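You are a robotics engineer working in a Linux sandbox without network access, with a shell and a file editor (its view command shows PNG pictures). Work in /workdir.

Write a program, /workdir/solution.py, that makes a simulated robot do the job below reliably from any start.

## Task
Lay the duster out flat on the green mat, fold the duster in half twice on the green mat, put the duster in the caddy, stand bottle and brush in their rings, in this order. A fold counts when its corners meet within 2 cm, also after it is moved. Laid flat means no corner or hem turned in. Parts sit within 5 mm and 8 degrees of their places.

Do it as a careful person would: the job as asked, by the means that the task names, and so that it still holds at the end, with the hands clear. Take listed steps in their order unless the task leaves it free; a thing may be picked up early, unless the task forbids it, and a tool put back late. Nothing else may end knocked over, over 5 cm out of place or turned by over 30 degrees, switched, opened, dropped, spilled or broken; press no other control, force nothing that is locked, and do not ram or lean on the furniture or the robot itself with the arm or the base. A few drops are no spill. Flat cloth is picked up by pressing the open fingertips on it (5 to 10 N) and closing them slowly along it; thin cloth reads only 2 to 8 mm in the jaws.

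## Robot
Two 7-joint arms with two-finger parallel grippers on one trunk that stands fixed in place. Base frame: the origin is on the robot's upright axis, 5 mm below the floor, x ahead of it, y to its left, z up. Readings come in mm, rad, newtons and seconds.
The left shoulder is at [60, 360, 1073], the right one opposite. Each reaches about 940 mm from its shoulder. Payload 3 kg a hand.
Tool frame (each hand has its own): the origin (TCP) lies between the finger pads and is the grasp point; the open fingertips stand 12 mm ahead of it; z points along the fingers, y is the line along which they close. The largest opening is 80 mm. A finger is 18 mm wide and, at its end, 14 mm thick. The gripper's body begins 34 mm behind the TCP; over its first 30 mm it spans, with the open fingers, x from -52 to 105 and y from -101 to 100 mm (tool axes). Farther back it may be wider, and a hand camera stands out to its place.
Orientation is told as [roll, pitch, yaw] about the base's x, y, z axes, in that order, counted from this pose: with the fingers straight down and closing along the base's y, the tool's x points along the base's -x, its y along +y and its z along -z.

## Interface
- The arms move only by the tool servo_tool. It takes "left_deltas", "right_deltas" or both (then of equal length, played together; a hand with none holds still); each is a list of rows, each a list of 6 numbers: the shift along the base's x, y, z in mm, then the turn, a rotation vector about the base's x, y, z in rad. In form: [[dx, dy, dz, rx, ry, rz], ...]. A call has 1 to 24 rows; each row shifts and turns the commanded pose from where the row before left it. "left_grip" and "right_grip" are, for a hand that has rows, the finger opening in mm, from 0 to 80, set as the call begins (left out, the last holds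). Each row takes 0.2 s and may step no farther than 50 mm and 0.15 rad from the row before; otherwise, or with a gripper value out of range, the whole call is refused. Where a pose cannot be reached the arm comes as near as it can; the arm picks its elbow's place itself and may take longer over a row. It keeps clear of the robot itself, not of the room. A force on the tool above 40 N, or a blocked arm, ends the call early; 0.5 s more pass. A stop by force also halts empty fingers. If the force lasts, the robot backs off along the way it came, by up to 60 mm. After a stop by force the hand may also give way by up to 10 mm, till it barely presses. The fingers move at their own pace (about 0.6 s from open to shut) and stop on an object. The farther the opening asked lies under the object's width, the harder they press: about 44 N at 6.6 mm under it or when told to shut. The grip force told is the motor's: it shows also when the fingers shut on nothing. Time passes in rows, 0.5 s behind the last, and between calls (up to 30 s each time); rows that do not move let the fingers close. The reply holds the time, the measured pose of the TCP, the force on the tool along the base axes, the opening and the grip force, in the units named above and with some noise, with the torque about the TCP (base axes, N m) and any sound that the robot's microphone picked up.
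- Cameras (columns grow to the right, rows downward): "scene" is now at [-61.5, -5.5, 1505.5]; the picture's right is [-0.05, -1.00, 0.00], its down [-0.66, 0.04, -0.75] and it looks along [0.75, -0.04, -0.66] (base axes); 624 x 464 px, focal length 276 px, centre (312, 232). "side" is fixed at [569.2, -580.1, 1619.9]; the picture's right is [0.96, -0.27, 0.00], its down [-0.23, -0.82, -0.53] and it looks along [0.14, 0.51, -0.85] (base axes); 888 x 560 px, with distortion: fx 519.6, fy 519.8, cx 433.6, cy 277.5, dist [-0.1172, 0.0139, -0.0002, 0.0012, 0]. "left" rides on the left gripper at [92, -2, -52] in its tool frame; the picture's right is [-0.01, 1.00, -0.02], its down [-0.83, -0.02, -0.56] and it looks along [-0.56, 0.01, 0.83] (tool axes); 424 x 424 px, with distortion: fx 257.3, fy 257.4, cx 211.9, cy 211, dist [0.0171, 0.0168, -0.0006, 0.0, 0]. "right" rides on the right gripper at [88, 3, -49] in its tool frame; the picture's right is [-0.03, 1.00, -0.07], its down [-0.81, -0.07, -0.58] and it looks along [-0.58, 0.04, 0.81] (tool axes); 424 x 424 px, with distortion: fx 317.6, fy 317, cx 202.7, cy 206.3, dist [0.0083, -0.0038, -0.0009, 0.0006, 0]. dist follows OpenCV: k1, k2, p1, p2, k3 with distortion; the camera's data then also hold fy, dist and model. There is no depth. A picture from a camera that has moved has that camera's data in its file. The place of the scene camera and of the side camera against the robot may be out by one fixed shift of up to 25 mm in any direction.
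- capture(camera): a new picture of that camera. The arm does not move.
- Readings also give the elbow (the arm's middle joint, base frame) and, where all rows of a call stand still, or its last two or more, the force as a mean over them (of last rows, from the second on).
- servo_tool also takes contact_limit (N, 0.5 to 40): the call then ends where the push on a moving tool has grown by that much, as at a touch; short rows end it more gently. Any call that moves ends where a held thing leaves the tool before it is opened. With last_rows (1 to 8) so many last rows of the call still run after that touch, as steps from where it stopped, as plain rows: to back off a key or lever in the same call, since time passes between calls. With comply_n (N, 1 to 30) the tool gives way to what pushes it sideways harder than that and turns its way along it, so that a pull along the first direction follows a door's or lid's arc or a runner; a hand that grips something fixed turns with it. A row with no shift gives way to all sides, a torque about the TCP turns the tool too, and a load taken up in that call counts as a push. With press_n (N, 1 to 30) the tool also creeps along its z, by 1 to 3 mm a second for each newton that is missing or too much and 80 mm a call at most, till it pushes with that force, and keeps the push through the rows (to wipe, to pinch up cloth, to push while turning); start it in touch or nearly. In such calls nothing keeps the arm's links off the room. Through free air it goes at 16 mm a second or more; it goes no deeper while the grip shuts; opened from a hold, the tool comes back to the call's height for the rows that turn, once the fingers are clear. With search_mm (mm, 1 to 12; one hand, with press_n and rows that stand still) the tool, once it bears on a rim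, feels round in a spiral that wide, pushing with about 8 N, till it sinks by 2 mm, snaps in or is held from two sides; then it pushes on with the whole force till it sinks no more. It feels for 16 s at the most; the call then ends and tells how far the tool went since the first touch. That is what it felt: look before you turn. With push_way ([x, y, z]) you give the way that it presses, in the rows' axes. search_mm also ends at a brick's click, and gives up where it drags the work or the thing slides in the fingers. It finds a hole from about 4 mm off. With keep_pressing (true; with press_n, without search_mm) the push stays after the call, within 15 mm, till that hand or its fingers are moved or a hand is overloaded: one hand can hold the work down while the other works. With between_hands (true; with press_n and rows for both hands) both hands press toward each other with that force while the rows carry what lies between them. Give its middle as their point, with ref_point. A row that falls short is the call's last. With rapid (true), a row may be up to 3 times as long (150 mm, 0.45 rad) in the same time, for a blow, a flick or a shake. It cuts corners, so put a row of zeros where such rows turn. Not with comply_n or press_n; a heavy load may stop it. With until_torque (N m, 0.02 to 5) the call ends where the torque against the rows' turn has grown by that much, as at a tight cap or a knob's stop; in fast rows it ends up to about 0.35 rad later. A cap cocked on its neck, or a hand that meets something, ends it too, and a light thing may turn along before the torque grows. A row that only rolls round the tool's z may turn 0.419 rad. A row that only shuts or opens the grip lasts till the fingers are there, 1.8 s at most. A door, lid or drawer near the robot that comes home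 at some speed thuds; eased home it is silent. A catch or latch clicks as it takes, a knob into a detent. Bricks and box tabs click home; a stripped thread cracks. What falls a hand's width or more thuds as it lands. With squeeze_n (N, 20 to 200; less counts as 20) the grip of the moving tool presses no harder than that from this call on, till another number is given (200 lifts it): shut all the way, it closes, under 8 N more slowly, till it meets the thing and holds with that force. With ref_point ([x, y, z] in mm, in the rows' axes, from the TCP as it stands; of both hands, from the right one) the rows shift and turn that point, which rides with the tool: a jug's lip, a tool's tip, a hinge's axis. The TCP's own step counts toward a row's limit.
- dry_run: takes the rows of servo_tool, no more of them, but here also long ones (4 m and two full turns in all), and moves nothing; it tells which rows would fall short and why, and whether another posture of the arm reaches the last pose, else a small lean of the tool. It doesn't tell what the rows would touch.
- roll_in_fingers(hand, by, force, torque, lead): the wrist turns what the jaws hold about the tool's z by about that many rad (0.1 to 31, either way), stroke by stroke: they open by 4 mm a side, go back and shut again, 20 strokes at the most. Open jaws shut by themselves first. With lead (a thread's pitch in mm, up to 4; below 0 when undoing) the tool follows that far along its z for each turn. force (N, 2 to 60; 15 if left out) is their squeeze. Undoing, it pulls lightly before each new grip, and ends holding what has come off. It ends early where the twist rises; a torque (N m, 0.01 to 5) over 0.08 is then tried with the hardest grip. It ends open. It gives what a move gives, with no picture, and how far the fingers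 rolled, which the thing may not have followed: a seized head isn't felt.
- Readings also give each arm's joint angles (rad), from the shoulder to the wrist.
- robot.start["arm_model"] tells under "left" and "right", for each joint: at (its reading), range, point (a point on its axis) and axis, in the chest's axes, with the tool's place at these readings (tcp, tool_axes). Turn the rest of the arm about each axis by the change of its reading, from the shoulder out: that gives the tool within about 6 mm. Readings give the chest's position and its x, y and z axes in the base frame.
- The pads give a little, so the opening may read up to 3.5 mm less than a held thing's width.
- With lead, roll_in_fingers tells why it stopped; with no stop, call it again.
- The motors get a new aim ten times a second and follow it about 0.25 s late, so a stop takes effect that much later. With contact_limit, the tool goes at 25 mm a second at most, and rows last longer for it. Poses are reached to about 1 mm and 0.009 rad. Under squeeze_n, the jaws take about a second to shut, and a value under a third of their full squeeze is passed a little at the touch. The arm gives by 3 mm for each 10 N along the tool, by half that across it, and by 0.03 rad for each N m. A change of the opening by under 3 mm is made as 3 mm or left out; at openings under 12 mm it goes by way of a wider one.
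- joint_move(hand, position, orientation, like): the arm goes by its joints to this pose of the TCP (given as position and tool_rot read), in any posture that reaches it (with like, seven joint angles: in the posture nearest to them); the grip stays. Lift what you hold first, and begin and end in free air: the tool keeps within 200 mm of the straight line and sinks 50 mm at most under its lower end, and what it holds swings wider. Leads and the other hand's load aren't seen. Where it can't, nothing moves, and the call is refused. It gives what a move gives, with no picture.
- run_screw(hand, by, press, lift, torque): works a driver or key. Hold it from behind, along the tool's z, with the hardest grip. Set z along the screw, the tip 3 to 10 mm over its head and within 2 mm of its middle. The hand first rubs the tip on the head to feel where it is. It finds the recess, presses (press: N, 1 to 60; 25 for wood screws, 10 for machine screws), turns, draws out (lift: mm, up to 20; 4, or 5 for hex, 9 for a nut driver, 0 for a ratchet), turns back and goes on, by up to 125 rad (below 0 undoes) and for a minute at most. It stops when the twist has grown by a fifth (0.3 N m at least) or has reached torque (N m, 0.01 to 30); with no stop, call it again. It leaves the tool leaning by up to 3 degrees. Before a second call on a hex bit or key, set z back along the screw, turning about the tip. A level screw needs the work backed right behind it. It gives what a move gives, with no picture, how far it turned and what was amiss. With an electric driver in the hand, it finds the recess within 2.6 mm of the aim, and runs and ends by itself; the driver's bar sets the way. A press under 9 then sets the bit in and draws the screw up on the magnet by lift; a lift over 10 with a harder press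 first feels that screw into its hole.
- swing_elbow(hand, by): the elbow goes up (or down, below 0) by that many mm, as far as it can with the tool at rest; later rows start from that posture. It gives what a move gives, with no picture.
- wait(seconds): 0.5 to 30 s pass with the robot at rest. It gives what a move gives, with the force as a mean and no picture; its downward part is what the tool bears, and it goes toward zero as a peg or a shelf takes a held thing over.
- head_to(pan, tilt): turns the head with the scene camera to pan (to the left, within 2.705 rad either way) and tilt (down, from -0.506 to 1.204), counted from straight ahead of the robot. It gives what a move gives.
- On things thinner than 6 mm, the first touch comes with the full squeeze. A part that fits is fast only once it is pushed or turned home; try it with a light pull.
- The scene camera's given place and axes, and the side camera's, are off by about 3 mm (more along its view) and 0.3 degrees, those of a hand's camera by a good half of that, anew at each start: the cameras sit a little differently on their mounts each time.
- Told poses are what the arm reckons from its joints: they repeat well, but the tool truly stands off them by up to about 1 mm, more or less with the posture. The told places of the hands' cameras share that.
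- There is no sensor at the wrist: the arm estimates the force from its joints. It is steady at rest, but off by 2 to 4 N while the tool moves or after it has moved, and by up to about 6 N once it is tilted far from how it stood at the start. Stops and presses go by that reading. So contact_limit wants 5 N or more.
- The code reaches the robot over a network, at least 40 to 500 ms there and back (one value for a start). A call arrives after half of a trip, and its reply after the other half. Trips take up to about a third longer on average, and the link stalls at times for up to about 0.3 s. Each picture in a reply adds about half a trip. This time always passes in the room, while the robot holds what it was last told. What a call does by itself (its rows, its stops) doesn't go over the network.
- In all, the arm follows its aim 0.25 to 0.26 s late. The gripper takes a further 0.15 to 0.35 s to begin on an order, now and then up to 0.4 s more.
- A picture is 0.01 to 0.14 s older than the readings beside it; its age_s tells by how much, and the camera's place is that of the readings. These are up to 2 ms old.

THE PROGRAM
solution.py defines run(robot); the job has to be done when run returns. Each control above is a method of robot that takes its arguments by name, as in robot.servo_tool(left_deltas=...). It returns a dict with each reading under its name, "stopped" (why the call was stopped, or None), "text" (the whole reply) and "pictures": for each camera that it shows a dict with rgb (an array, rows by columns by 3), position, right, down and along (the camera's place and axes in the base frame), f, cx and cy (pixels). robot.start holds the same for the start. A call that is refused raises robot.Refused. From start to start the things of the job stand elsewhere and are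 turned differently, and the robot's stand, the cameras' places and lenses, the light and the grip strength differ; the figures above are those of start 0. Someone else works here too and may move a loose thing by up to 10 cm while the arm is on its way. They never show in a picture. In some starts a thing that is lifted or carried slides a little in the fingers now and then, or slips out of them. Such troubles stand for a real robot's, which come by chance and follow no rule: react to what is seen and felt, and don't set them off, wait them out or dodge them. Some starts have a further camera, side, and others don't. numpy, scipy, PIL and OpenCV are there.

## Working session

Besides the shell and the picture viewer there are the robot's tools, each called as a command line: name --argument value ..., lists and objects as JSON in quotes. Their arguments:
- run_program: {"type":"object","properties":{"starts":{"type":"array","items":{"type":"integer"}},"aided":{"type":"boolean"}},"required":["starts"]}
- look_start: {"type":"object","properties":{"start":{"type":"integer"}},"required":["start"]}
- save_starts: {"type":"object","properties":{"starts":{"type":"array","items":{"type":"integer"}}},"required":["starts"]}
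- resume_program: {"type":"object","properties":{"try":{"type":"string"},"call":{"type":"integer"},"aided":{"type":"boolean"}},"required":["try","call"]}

Start 0 reads:
time_s: 0.0
left_position: [619.3, 209.2, 1090.1]
left_tool_rot: [0.0, 0.0, 0.0]
left_ft_force: [0.0, 0.0, 0.0]
left_moment: [0.0, 0.0, 0.0]
left_gripper_width: 80.0
left_finger_force: 0.1
left_joint angles: [0.166, 0.08, 0.101, 1.918, -0.009, 1.143, 0.271]
left_elbow: [164.0, 334.1, 1381.2]
right_position: [492.3, -234.3, 999.5]
right_tool_rot: [0.0, 0.0, 0.0]
right_ft_force: [0.0, 0.0, 0.0]
right_moment: [0.0, 0.0, 0.0]
right_gripper_width: 80.0
right_finger_force: 0.0
right_joint angles: [0.168, -0.195, 0.115, 2.491, 0.03, 0.846, 0.26]
right_elbow: [77.1, -348.0, 1398.9]
chest position: [-0.0, 0.1, 1072.9]
chest axes: [[1.0, 0.0, 0.0], [0.0, 1.0, 0.0], [0.0, 0.0, 1.0]]
head pan, tilt: [-0.052, 0.724]
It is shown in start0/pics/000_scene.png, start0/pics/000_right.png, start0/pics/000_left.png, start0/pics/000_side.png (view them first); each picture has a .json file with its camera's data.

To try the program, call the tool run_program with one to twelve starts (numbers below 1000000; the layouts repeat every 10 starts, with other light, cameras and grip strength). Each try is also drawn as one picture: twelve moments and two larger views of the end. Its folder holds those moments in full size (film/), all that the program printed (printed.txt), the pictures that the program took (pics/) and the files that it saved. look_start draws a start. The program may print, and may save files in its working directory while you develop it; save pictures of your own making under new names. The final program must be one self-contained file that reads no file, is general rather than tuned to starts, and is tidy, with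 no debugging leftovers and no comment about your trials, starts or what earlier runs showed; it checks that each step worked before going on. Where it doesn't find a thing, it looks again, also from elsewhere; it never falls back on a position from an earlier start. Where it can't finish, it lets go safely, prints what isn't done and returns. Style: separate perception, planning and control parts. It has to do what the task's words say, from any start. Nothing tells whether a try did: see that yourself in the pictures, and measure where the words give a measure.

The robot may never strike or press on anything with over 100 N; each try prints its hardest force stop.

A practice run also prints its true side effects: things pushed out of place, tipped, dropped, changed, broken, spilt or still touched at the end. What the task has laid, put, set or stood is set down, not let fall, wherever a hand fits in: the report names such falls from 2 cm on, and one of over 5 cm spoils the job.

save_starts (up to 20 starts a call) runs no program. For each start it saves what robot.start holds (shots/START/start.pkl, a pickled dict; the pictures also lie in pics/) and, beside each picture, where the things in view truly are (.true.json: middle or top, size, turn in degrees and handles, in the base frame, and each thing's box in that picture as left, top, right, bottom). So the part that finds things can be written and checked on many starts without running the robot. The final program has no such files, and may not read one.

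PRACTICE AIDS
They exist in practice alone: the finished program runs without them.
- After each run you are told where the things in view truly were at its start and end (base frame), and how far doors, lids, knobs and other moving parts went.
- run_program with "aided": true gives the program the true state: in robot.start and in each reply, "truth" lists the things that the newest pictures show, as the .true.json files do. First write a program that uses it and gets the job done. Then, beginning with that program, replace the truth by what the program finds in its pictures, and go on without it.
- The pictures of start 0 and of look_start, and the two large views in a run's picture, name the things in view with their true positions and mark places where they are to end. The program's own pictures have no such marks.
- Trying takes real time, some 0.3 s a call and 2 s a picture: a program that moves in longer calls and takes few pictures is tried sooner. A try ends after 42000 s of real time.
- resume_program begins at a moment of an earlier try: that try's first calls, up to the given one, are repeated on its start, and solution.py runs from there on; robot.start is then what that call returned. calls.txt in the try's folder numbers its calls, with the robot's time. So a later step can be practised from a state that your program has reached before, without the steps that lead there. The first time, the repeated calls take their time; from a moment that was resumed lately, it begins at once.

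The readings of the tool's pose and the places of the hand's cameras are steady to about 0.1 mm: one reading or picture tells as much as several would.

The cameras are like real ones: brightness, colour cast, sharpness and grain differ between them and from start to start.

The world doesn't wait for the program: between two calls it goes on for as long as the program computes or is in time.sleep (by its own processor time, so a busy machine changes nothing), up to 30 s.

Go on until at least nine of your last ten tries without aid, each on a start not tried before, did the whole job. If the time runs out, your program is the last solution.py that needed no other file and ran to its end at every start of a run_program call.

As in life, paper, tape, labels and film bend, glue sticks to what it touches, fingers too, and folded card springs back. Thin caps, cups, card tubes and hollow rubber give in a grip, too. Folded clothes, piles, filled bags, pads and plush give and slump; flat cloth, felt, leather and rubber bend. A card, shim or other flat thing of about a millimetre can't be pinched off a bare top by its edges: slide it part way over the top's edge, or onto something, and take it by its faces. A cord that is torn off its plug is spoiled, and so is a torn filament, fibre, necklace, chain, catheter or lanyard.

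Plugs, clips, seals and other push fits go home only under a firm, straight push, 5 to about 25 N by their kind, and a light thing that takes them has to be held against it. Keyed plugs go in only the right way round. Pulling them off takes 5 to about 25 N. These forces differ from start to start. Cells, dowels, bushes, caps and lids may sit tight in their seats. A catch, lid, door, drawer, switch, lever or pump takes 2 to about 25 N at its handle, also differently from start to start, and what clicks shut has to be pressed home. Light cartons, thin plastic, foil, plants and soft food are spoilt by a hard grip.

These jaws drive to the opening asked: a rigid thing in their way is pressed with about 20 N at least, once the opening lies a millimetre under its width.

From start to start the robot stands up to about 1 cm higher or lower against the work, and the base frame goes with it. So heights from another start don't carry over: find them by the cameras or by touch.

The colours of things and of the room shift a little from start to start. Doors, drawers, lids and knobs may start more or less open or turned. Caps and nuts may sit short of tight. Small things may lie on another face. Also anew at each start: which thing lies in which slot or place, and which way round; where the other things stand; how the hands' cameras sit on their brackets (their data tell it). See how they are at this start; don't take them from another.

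```bash
cd /workdir && ls -laR . | head -50 && for f in start0/pics/*.json; do echo $f; cat $f; echo; done; nproc; free -g; python3 -V
```

```text
.:
total 16
drwxr-xr-x  4 agent agent 4096 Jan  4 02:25 .
drwxr-xr-x 22 root  root  4096 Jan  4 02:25 ..
drwxr-xr-x  2 agent agent 4096 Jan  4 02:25 pics
drwxr-xr-x  3 agent agent 4096 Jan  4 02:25 start0

./pics:
total 8
drwxr-xr-x 2 agent agent 4096 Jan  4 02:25 .
drwxr-xr-x 4 agent agent 4096 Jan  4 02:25 ..

./start0:
total 12
drwxr-xr-x 3 agent agent 4096 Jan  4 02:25 .
drwxr-xr-x 4 agent agent 4096 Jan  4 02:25 ..
drwxr-xr-x 2 agent agent 4096 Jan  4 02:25 pics

./start0/pics:
total 1448
drwxr-xr-x 2 agent agent   4096 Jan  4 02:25 .
drwxr-xr-x 3 agent agent   4096 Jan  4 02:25 ..
-rw-r--r-- 1 agent agent    271 Jan  1  1970 000_left.json
-rw-r--r-- 1 agent agent 269134 Jan  1  1970 000_left.png
-rw-r--r-- 1 agent agent    275 Jan  1  1970 000_right.json
-rw-r--r-- 1 agent agent 228805 Jan  1  1970 000_right.png
-rw-r--r-- 1 agent agent    195 Jan  1  1970 000_scene.json
-rw-r--r-- 1 agent agent 333855 Jan  1  1970 000_scene.png
-rw-r--r-- 1 agent agent    272 Jan  1  1970 000_side.json
-rw-r--r-- 1 agent agent 619442 Jan  1  1970 000_side.png
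start0/pics/000_left.json
{"position": [526.0, 206.4, 1141.8], "right": [0.0083, 0.9997, 0.0228], "down": [0.8298, -0.0196, 0.5578], "along": [0.5581, 0.0144, -0.8297], "f": 257.3, "cx": 211.9, "cy": 211.0, "fy": 257.4, "dist": [0.0171, 0.0168, -0.0006, 0.0, 0], "model": "radial", "age_s": 0.092}
start0/pics/000_right.json
{"position": [404.0, -230.9, 1047.6], "right": [0.0295, 0.9967, 0.0756], "down": [0.8137, -0.0678, 0.5773], "along": [0.5805, 0.0445, -0.8131], "f": 317.6, "cx": 202.7, "cy": 206.3, "fy": 317.0, "dist": [0.0083, -0.0038, -0.0009, 0.0006, 0], "model": "radial", "age_s": 0.11}
start0/pics/000_scene.json
{"position": [-61.5, -5.5, 1505.5], "right": [-0.0529, -0.9986, 0.0], "down": [-0.6617, 0.035, -0.7489], "along": [0.7479, -0.0396, -0.6627], "f": 275.8, "cx": 312.0, "cy": 232.0, "age_s": 0.092}
start0/pics/000_side.json
{"position": [569.2, -580.1, 1619.9], "right": [0.9627, -0.2706, 0.0], "down": [-0.23, -0.8182, -0.5269], "along": [0.1426, 0.5072, -0.85], "f": 519.6, "cx": 433.6, "cy": 277.5, "fy": 519.8, "dist": [-0.1172, 0.0139, -0.0002, 0.0012, 0], "model": "radial", "age_s": 0.098}
2
               total        used        free      shared  buff/cache   available
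Mem:               3           0           3           0           0           3
Swap:              0           0           0
Python 3.13.15
```

View /workdir/start0/pics/000_scene.png

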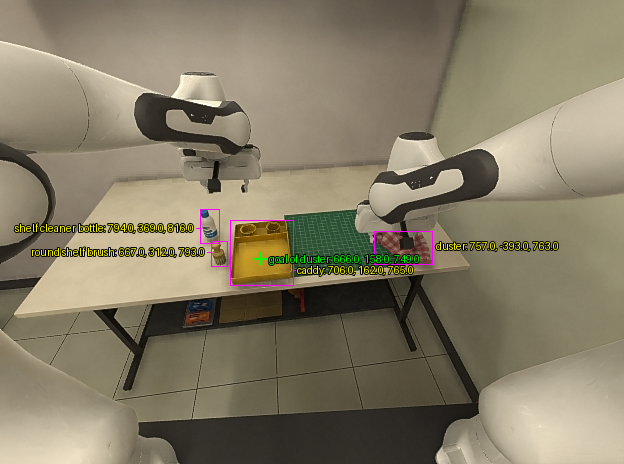

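View /workdir/start0/pics/000_side.png

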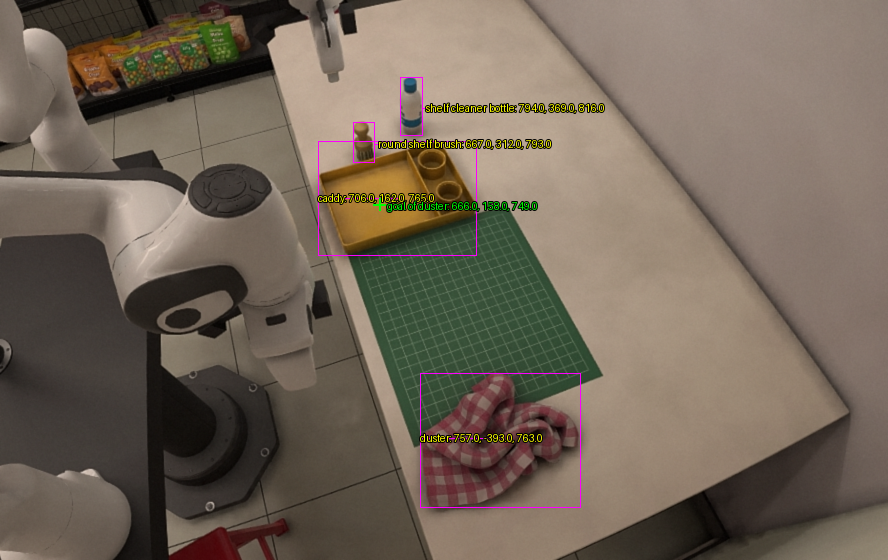

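View /workdir/start0/pics/000_left.png

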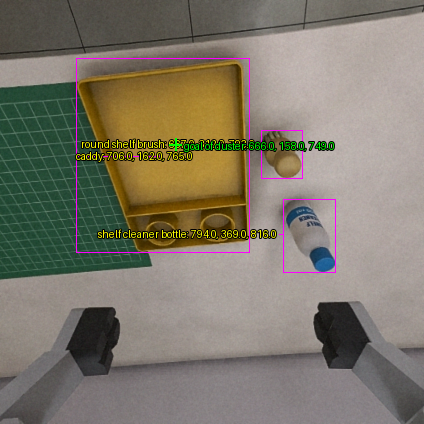

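View /workdir/start0/pics/000_right.png

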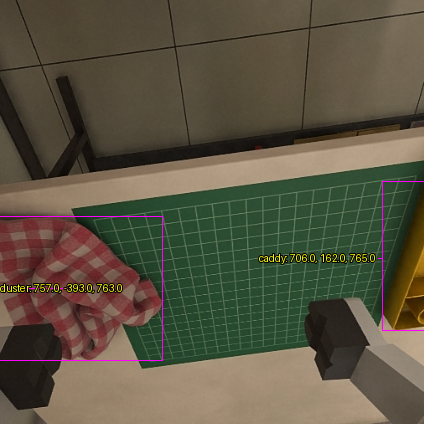

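save_starts --starts '[0,1,2,3,4,5,6,7,8,9,10,11,12,13,14,15,16,17,18,19]'

```text
shots/0: start.pkl, pics/000_scene.true.json, pics/000_right.true.json, pics/000_left.true.json, pics/000_side.true.json
shots/1: start.pkl, pics/000_scene.true.json, pics/000_right.true.json, pics/000_left.true.json, pics/000_side.true.json
shots/2: start.pkl, pics/000_scene.true.json, pics/000_right.true.json, pics/000_left.true.json, pics/000_side.true.json
shots/3: start.pkl, pics/000_scene.true.json, pics/000_right.true.json, pics/000_left.true.json, pics/000_side.true.json
shots/4: start.pkl, pics/000_scene.true.json, pics/000_right.true.json, pics/000_left.true.json, pics/000_side.true.json
shots/5: start.pkl, pics/000_scene.true.json, pics/000_right.true.json, pics/000_left.true.json, pics/000_side.true.json
shots/6: start.pkl, pics/000_scene.true.json, pics/000_right.true.json, pics/000_left.true.json, pics/000_side.true.json
shots/7: start.pkl, pics/000_scene.true.json, pics/000_right.true.json, pics/000_left.true.json, pics/000_side.true.json
shots/8: start.pkl, pics/000_scene.true.json, pics/000_right.true.json, pics/000_left.true.json, pics/000_side.true.json
shots/9: start.pkl, pics/000_scene.true.json, pics/000_right.true.json, pics/000_left.true.json, pics/000_side.true.json
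shots/10: start.pkl, pics/000_scene.true.json, pics/000_right.true.json, pics/000_left.true.json, pics/000_side.true.json
shots/11: start.pkl, pics/000_scene.true.json, pics/000_right.true.json, pics/000_left.true.json, pics/000_side.true.json
shots/12: start.pkl, pics/000_scene.true.json, pics/000_right.true.json, pics/000_left.true.json, pics/000_side.true.json
shots/13: start.pkl, pics/000_scene.true.json, pics/000_right.true.json, pics/000_left.true.json, pics/000_side.true.json
shots/14: start.pkl, pics/000_scene.true.json, pics/000_right.true.json, pics/000_left.true.json, pics/000_side.true.json
shots/15: start.pkl, pics/000_scene.true.json, pics/000_right.true.json, pics/000_left.true.json, pics/000_side.true.json
shots/16: start.pkl, pics/000_scene.true.json, pics/000_right.true.json, pics/000_left.true.json, pics/000_side.true.json
shots/17: start.pkl, pics/000_scene.true.json, pics/000_right.true.json, pics/000_left.true.json, pics/000_side.true.json
shots/18: start.pkl, pics/000_scene.true.json, pics/000_right.true.json, pics/000_left.true.json, pics/000_side.true.json
shots/19: start.pkl, pics/000_scene.true.json, pics/000_right.true.json, pics/000_left.true.json, pics/000_side.true.json
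```

```bash
cd /workdir && ls shots/0 shots/0/pics && cat shots/0/pics/000_scene.true.json && python3 -c "
import pickle
s=pickle.load(open('shots/0/start.pkl','rb'))
for k,v in s.items():
    if k=='pictures':
        for c,p in v.items(): print(c,{a:(b if a!='rgb' else b.shape) for a,b in p.items()})
    else: print(k,':',v)
"; pip list 2>/dev/null
```

```text
shots/0:
pics
start.pkl

shots/0/pics:
000_left.json
000_left.png
000_left.true.json
000_right.json
000_right.png
000_right.true.json
000_scene.json
000_scene.png
000_scene.true.json
000_side.json
000_side.png
000_side.true.json
{"time_s": 0.0, "things": [{"name": "duster", "centre": [757.0, -393.0, 763.0], "corners": [[792.0, -290.0, 753.0], [629.0, -355.0, 752.0], [609.0, -460.0, 749.0], [868.0, -434.0, 748.0]], "top_z": 804.0, "own_corners": [[747.0, -414.0, 747.0], [868.0, -434.0, 748.0], [732.0, -291.0, 749.0], [609.0, -460.0, 749.0]], "lies_open": 0.36, "box": [374, 231, 432, 264]}, {"name": "green mat", "top": [772.0, -140.0, 745.0], "size": [420.0, 360.0], "yaw": -85.0}, {"name": "caddy", "top": [666.0, 158.0, 749.0], "size": [200.0, 200.0], "yaw": -84.0}, {"name": "caddy", "centre": [706.0, 162.0, 765.0], "size": [210.0, 290.0, 40.0], "yaw": -84.0, "tilt": 0, "foot_top_z": [745.0, 785.0], "box": [230, 220, 293, 285]}, {"name": "shelf cleaner bottle", "centre": [794.0, 369.0, 816.0], "size": [49.0, 49.0, 142.0], "yaw": -98.0, "tilt": 0, "foot_top_z": [745.0, 887.0], "box": [200, 209, 219, 243]}, {"name": "round shelf brush", "centre": [667.0, 312.0, 793.0], "size": [42.0, 42.0, 96.0], "yaw": -75.0, "tilt": 0, "foot_top_z": [745.0, 841.0], "box": [211, 241, 227, 266]}]}stopped : None
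text : time_s: 0.0
left_position: [619.3, 209.2, 1090.1]
left_tool_rot: [0.0, 0.0, 0.0]
left_ft_force: [0.0, 0.0, 0.0]
left_moment: [0.0, 0.0, 0.0]
left_gripper_width: 80.0
left_finger_force: 0.1
left_joint angles: [0.166, 0.08, 0.101, 1.918, -0.009, 1.143, 0.271]
left_elbow: [164.0, 334.1, 1381.2]
right_position: [492.3, -234.3, 999.5]
right_tool_rot: [0.0, 0.0, 0.0]
right_ft_force: [0.0, 0.0, 0.0]
right_moment: [0.0, 0.0, 0.0]
right_gripper_width: 80.0
right_finger_force: 0.0
right_joint angles: [0.168, -0.195, 0.115, 2.491, 0.03, 0.846, 0.26]
right_elbow: [77.1, -348.0, 1398.9]
chest position: [-0.0, 0.1, 1072.9]
chest axes: [[1.0, 0.0, 0.0], [0.0, 1.0, 0.0], [0.0, 0.0, 1.0]]
head pan, tilt: [-0.052, 0.724]
time_s : 0.0
left_position : [619.3, 209.2, 1090.1]
left_tool_rot : [0.0, 0.0, 0.0]
left_ft_force : [0.0, 0.0, 0.0]
left_moment : [0.0, 0.0, 0.0]
left_gripper_width : 80.0
left_finger_force : 0.1
left_joint angles : [0.166, 0.08, 0.101, 1.918, -0.009, 1.143, 0.271]
left_elbow : [164.0, 334.1, 1381.2]
right_position : [492.3, -234.3, 999.5]
right_tool_rot : [0.0, 0.0, 0.0]
right_ft_force : [0.0, 0.0, 0.0]
right_moment : [0.0, 0.0, 0.0]
right_gripper_width : 80.0
right_finger_force : 0.0
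right_joint angles : [0.168, -0.195, 0.115, 2.491, 0.03, 0.846, 0.26]
right_elbow : [77.1, -348.0, 1398.9]
chest position : [-0.0, 0.1, 1072.9]
chest axes : [[1.0, 0.0, 0.0], [0.0, 1.0, 0.0], [0.0, 0.0, 1.0]]
head pan, tilt : [-0.052, 0.724]
scene {'position': array([ -61.5,   -5.5, 1505.5]), 'right': array([-0.0529, -0.9986,  0.    ]), 'down': array([-0.6617,  0.035 , -0.7489]), 'along': array([ 0.7479, -0.0396, -0.6627]), 'f': 275.8, 'cx': 312.0, 'cy': 232.0, 'age_s': 0.092, 'rgb': (464, 624, 3)}
right {'position': array([ 404. , -230.9, 1047.6]), 'right': array([0.0295, 0.9967, 0.0756]), 'down': array([ 0.8137, -0.0678,  0.5773]), 'along': array([ 0.5805,  0.0445, -0.8131]), 'f': 317.6, 'cx': 202.7, 'cy': 206.3, 'fy': 317.0, 'dist': array([ 0.0083, -0.0038, -0.0009,  0.0006,  0.    ]), 'model': 'radial', 'age_s': 0.11, 'rgb': (424, 424, 3)}
left {'position': array([ 526. ,  206.4, 1141.8]), 'right': array([0.0083, 0.9997, 0.0228]), 'down': array([ 0.8298, -0.0196,  0.5578]), 'along': array([ 0.5581,  0.0144, -0.8297]), 'f': 257.3, 'cx': 211.9, 'cy': 211.0, 'fy': 257.4, 'dist': array([ 0.0171,  0.0168, -0.0006,  0.    ,  0.    ]), 'model': 'radial', 'age_s': 0.092, 'rgb': (424, 424, 3)}
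side {'position': array([ 569.2, -580.1, 1619.9]), 'right': array([ 0.9627, -0.2706,  0.    ]), 'down': array([-0.23  , -0.8182, -0.5269]), 'along': array([ 0.1426,  0.5072, -0.85  ]), 'f': 519.6, 'cx': 433.6, 'cy': 277.5, 'fy': 519.8, 'dist': array([-0.1172,  0.0139, -0.0002,  0.0012,  0.    ]), 'model': 'radial', 'age_s': 0.098, 'rgb': (560, 888, 3)}
arm_model : {'left': {'at': [0.16528, 0.08081, 0.10123, 1.91812, -0.00908, 1.14371, 0.26983], 'range': [[-2.86234, 2.86234], [-1.72788, 1.72788], [-2.86234, 2.86234], [0.10472, 3.03687], [-2.86234, 2.86234], [-0.57596, 3.12414], [-3.64774, 2.07694]], 'point': [[60.0, 360.0, 0.0], [60.0, 360.0, 0.0], [85.1, 355.8, 315.0], [164.5, 334.1, 308.4], [534.4, 232.6, 224.2], [534.4, 232.6, 224.2], [619.2, 209.2, 117.1]], 'axis': [[0.0, 0.0, -1.0], [0.1645, 0.9864, 0.0], [-0.0795, 0.0133, -0.9967], [0.2629, 0.9648, -0.0081], [-0.877, 0.2425, 0.4148], [0.2665, 0.9638, 0.0001], [0.0005, -0.0002, 1.0]], 'slides': [False, False, False, False, False, False, False], 'tcp': [619.1, 209.2, 17.1], 'tool_axes': [[-1.0, 0.0, 0.0005], [0.0, 1.0, 0.0002], [-0.0005, 0.0002, -1.0]]}, 'right': {'at': [0.16842, -0.19635, 0.11432, 2.48989, 0.02932, 0.84614, 0.26058], 'range': [[-2.86234, 2.86234], [-1.72788, 1.72788], [-2.86234, 2.86234], [0.10472, 3.03687], [-2.86234, 2.86234], [-0.57596, 3.12414], [-3.64774, 2.07694]], 'point': [[60.0, -360.0, 0.0], [60.0, -360.0, 0.0], [-0.8, -370.3, 309.9], [76.9, -347.6, 325.9], [407.0, -256.9, 133.4], [407.0, -256.9, 133.4], [492.1, -234.2, 26.5]], 'axis': [[0.0, 0.0, 1.0], [-0.1676, 0.9859, 0.0], [-0.1923, -0.0327, 0.9808], [-0.2769, 0.9606, -0.0223], [0.7239, 0.1933, -0.6623], [-0.2583, 0.9661, -0.0003], [0.0009, -0.0001, -1.0]], 'slides': [False, False, False, False, False, False, False], 'tcp': [492.2, -234.2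, -73.5], 'tool_axes': [[-1.0, -0.0007, -0.0009], [-0.0007, 1.0, -0.0001], [0.0009, -0.0001, -1.0]]}}
```

```bash
cd /workdir && mkdir -p tmp && python3 -c "
import cv2,numpy as np,json
ims=[cv2.imread(f'shots/{i}/pics/000_side.png') for i in range(20)]
print([im.shape for im in ims])
ims=[cv2.resize(im,(600,380)) for im in ims]
cv2.imwrite('tmp/a.png',np.vstack([np.hstack(ims[i*3:i*3+3]) for i in range(4)]))
ims=[cv2.imread(f'shots/{i}/pics/000_scene.png') for i in range(20)]
print([im.shape for im in ims])
cv2.imwrite('tmp/b.png',np.vstack([np.hstack(ims[i*3:i*3+3]) for i in range(4)]))
"
```

```text
[(560, 888, 3), (560, 888, 3), (560, 888, 3), (560, 888, 3), (560, 888, 3), (560, 888, 3), (560, 888, 3), (560, 888, 3), (560, 888, 3), (560, 888, 3), (560, 888, 3), (560, 888, 3), (560, 888, 3), (560, 888, 3), (560, 888, 3), (560, 888, 3), (560, 888, 3), (560, 888, 3), (560, 888, 3), (560, 888, 3)]
[(464, 624, 3), (464, 624, 3), (464, 624, 3), (464, 624, 3), (464, 624, 3), (464, 624, 3), (464, 624, 3), (464, 624, 3), (464, 624, 3), (464, 624, 3), (464, 624, 3), (464, 624, 3), (464, 624, 3), (464, 624, 3), (464, 624, 3), (464, 624, 3), (464, 624, 3), (464, 624, 3), (464, 624, 3), (464, 624, 3)]
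```

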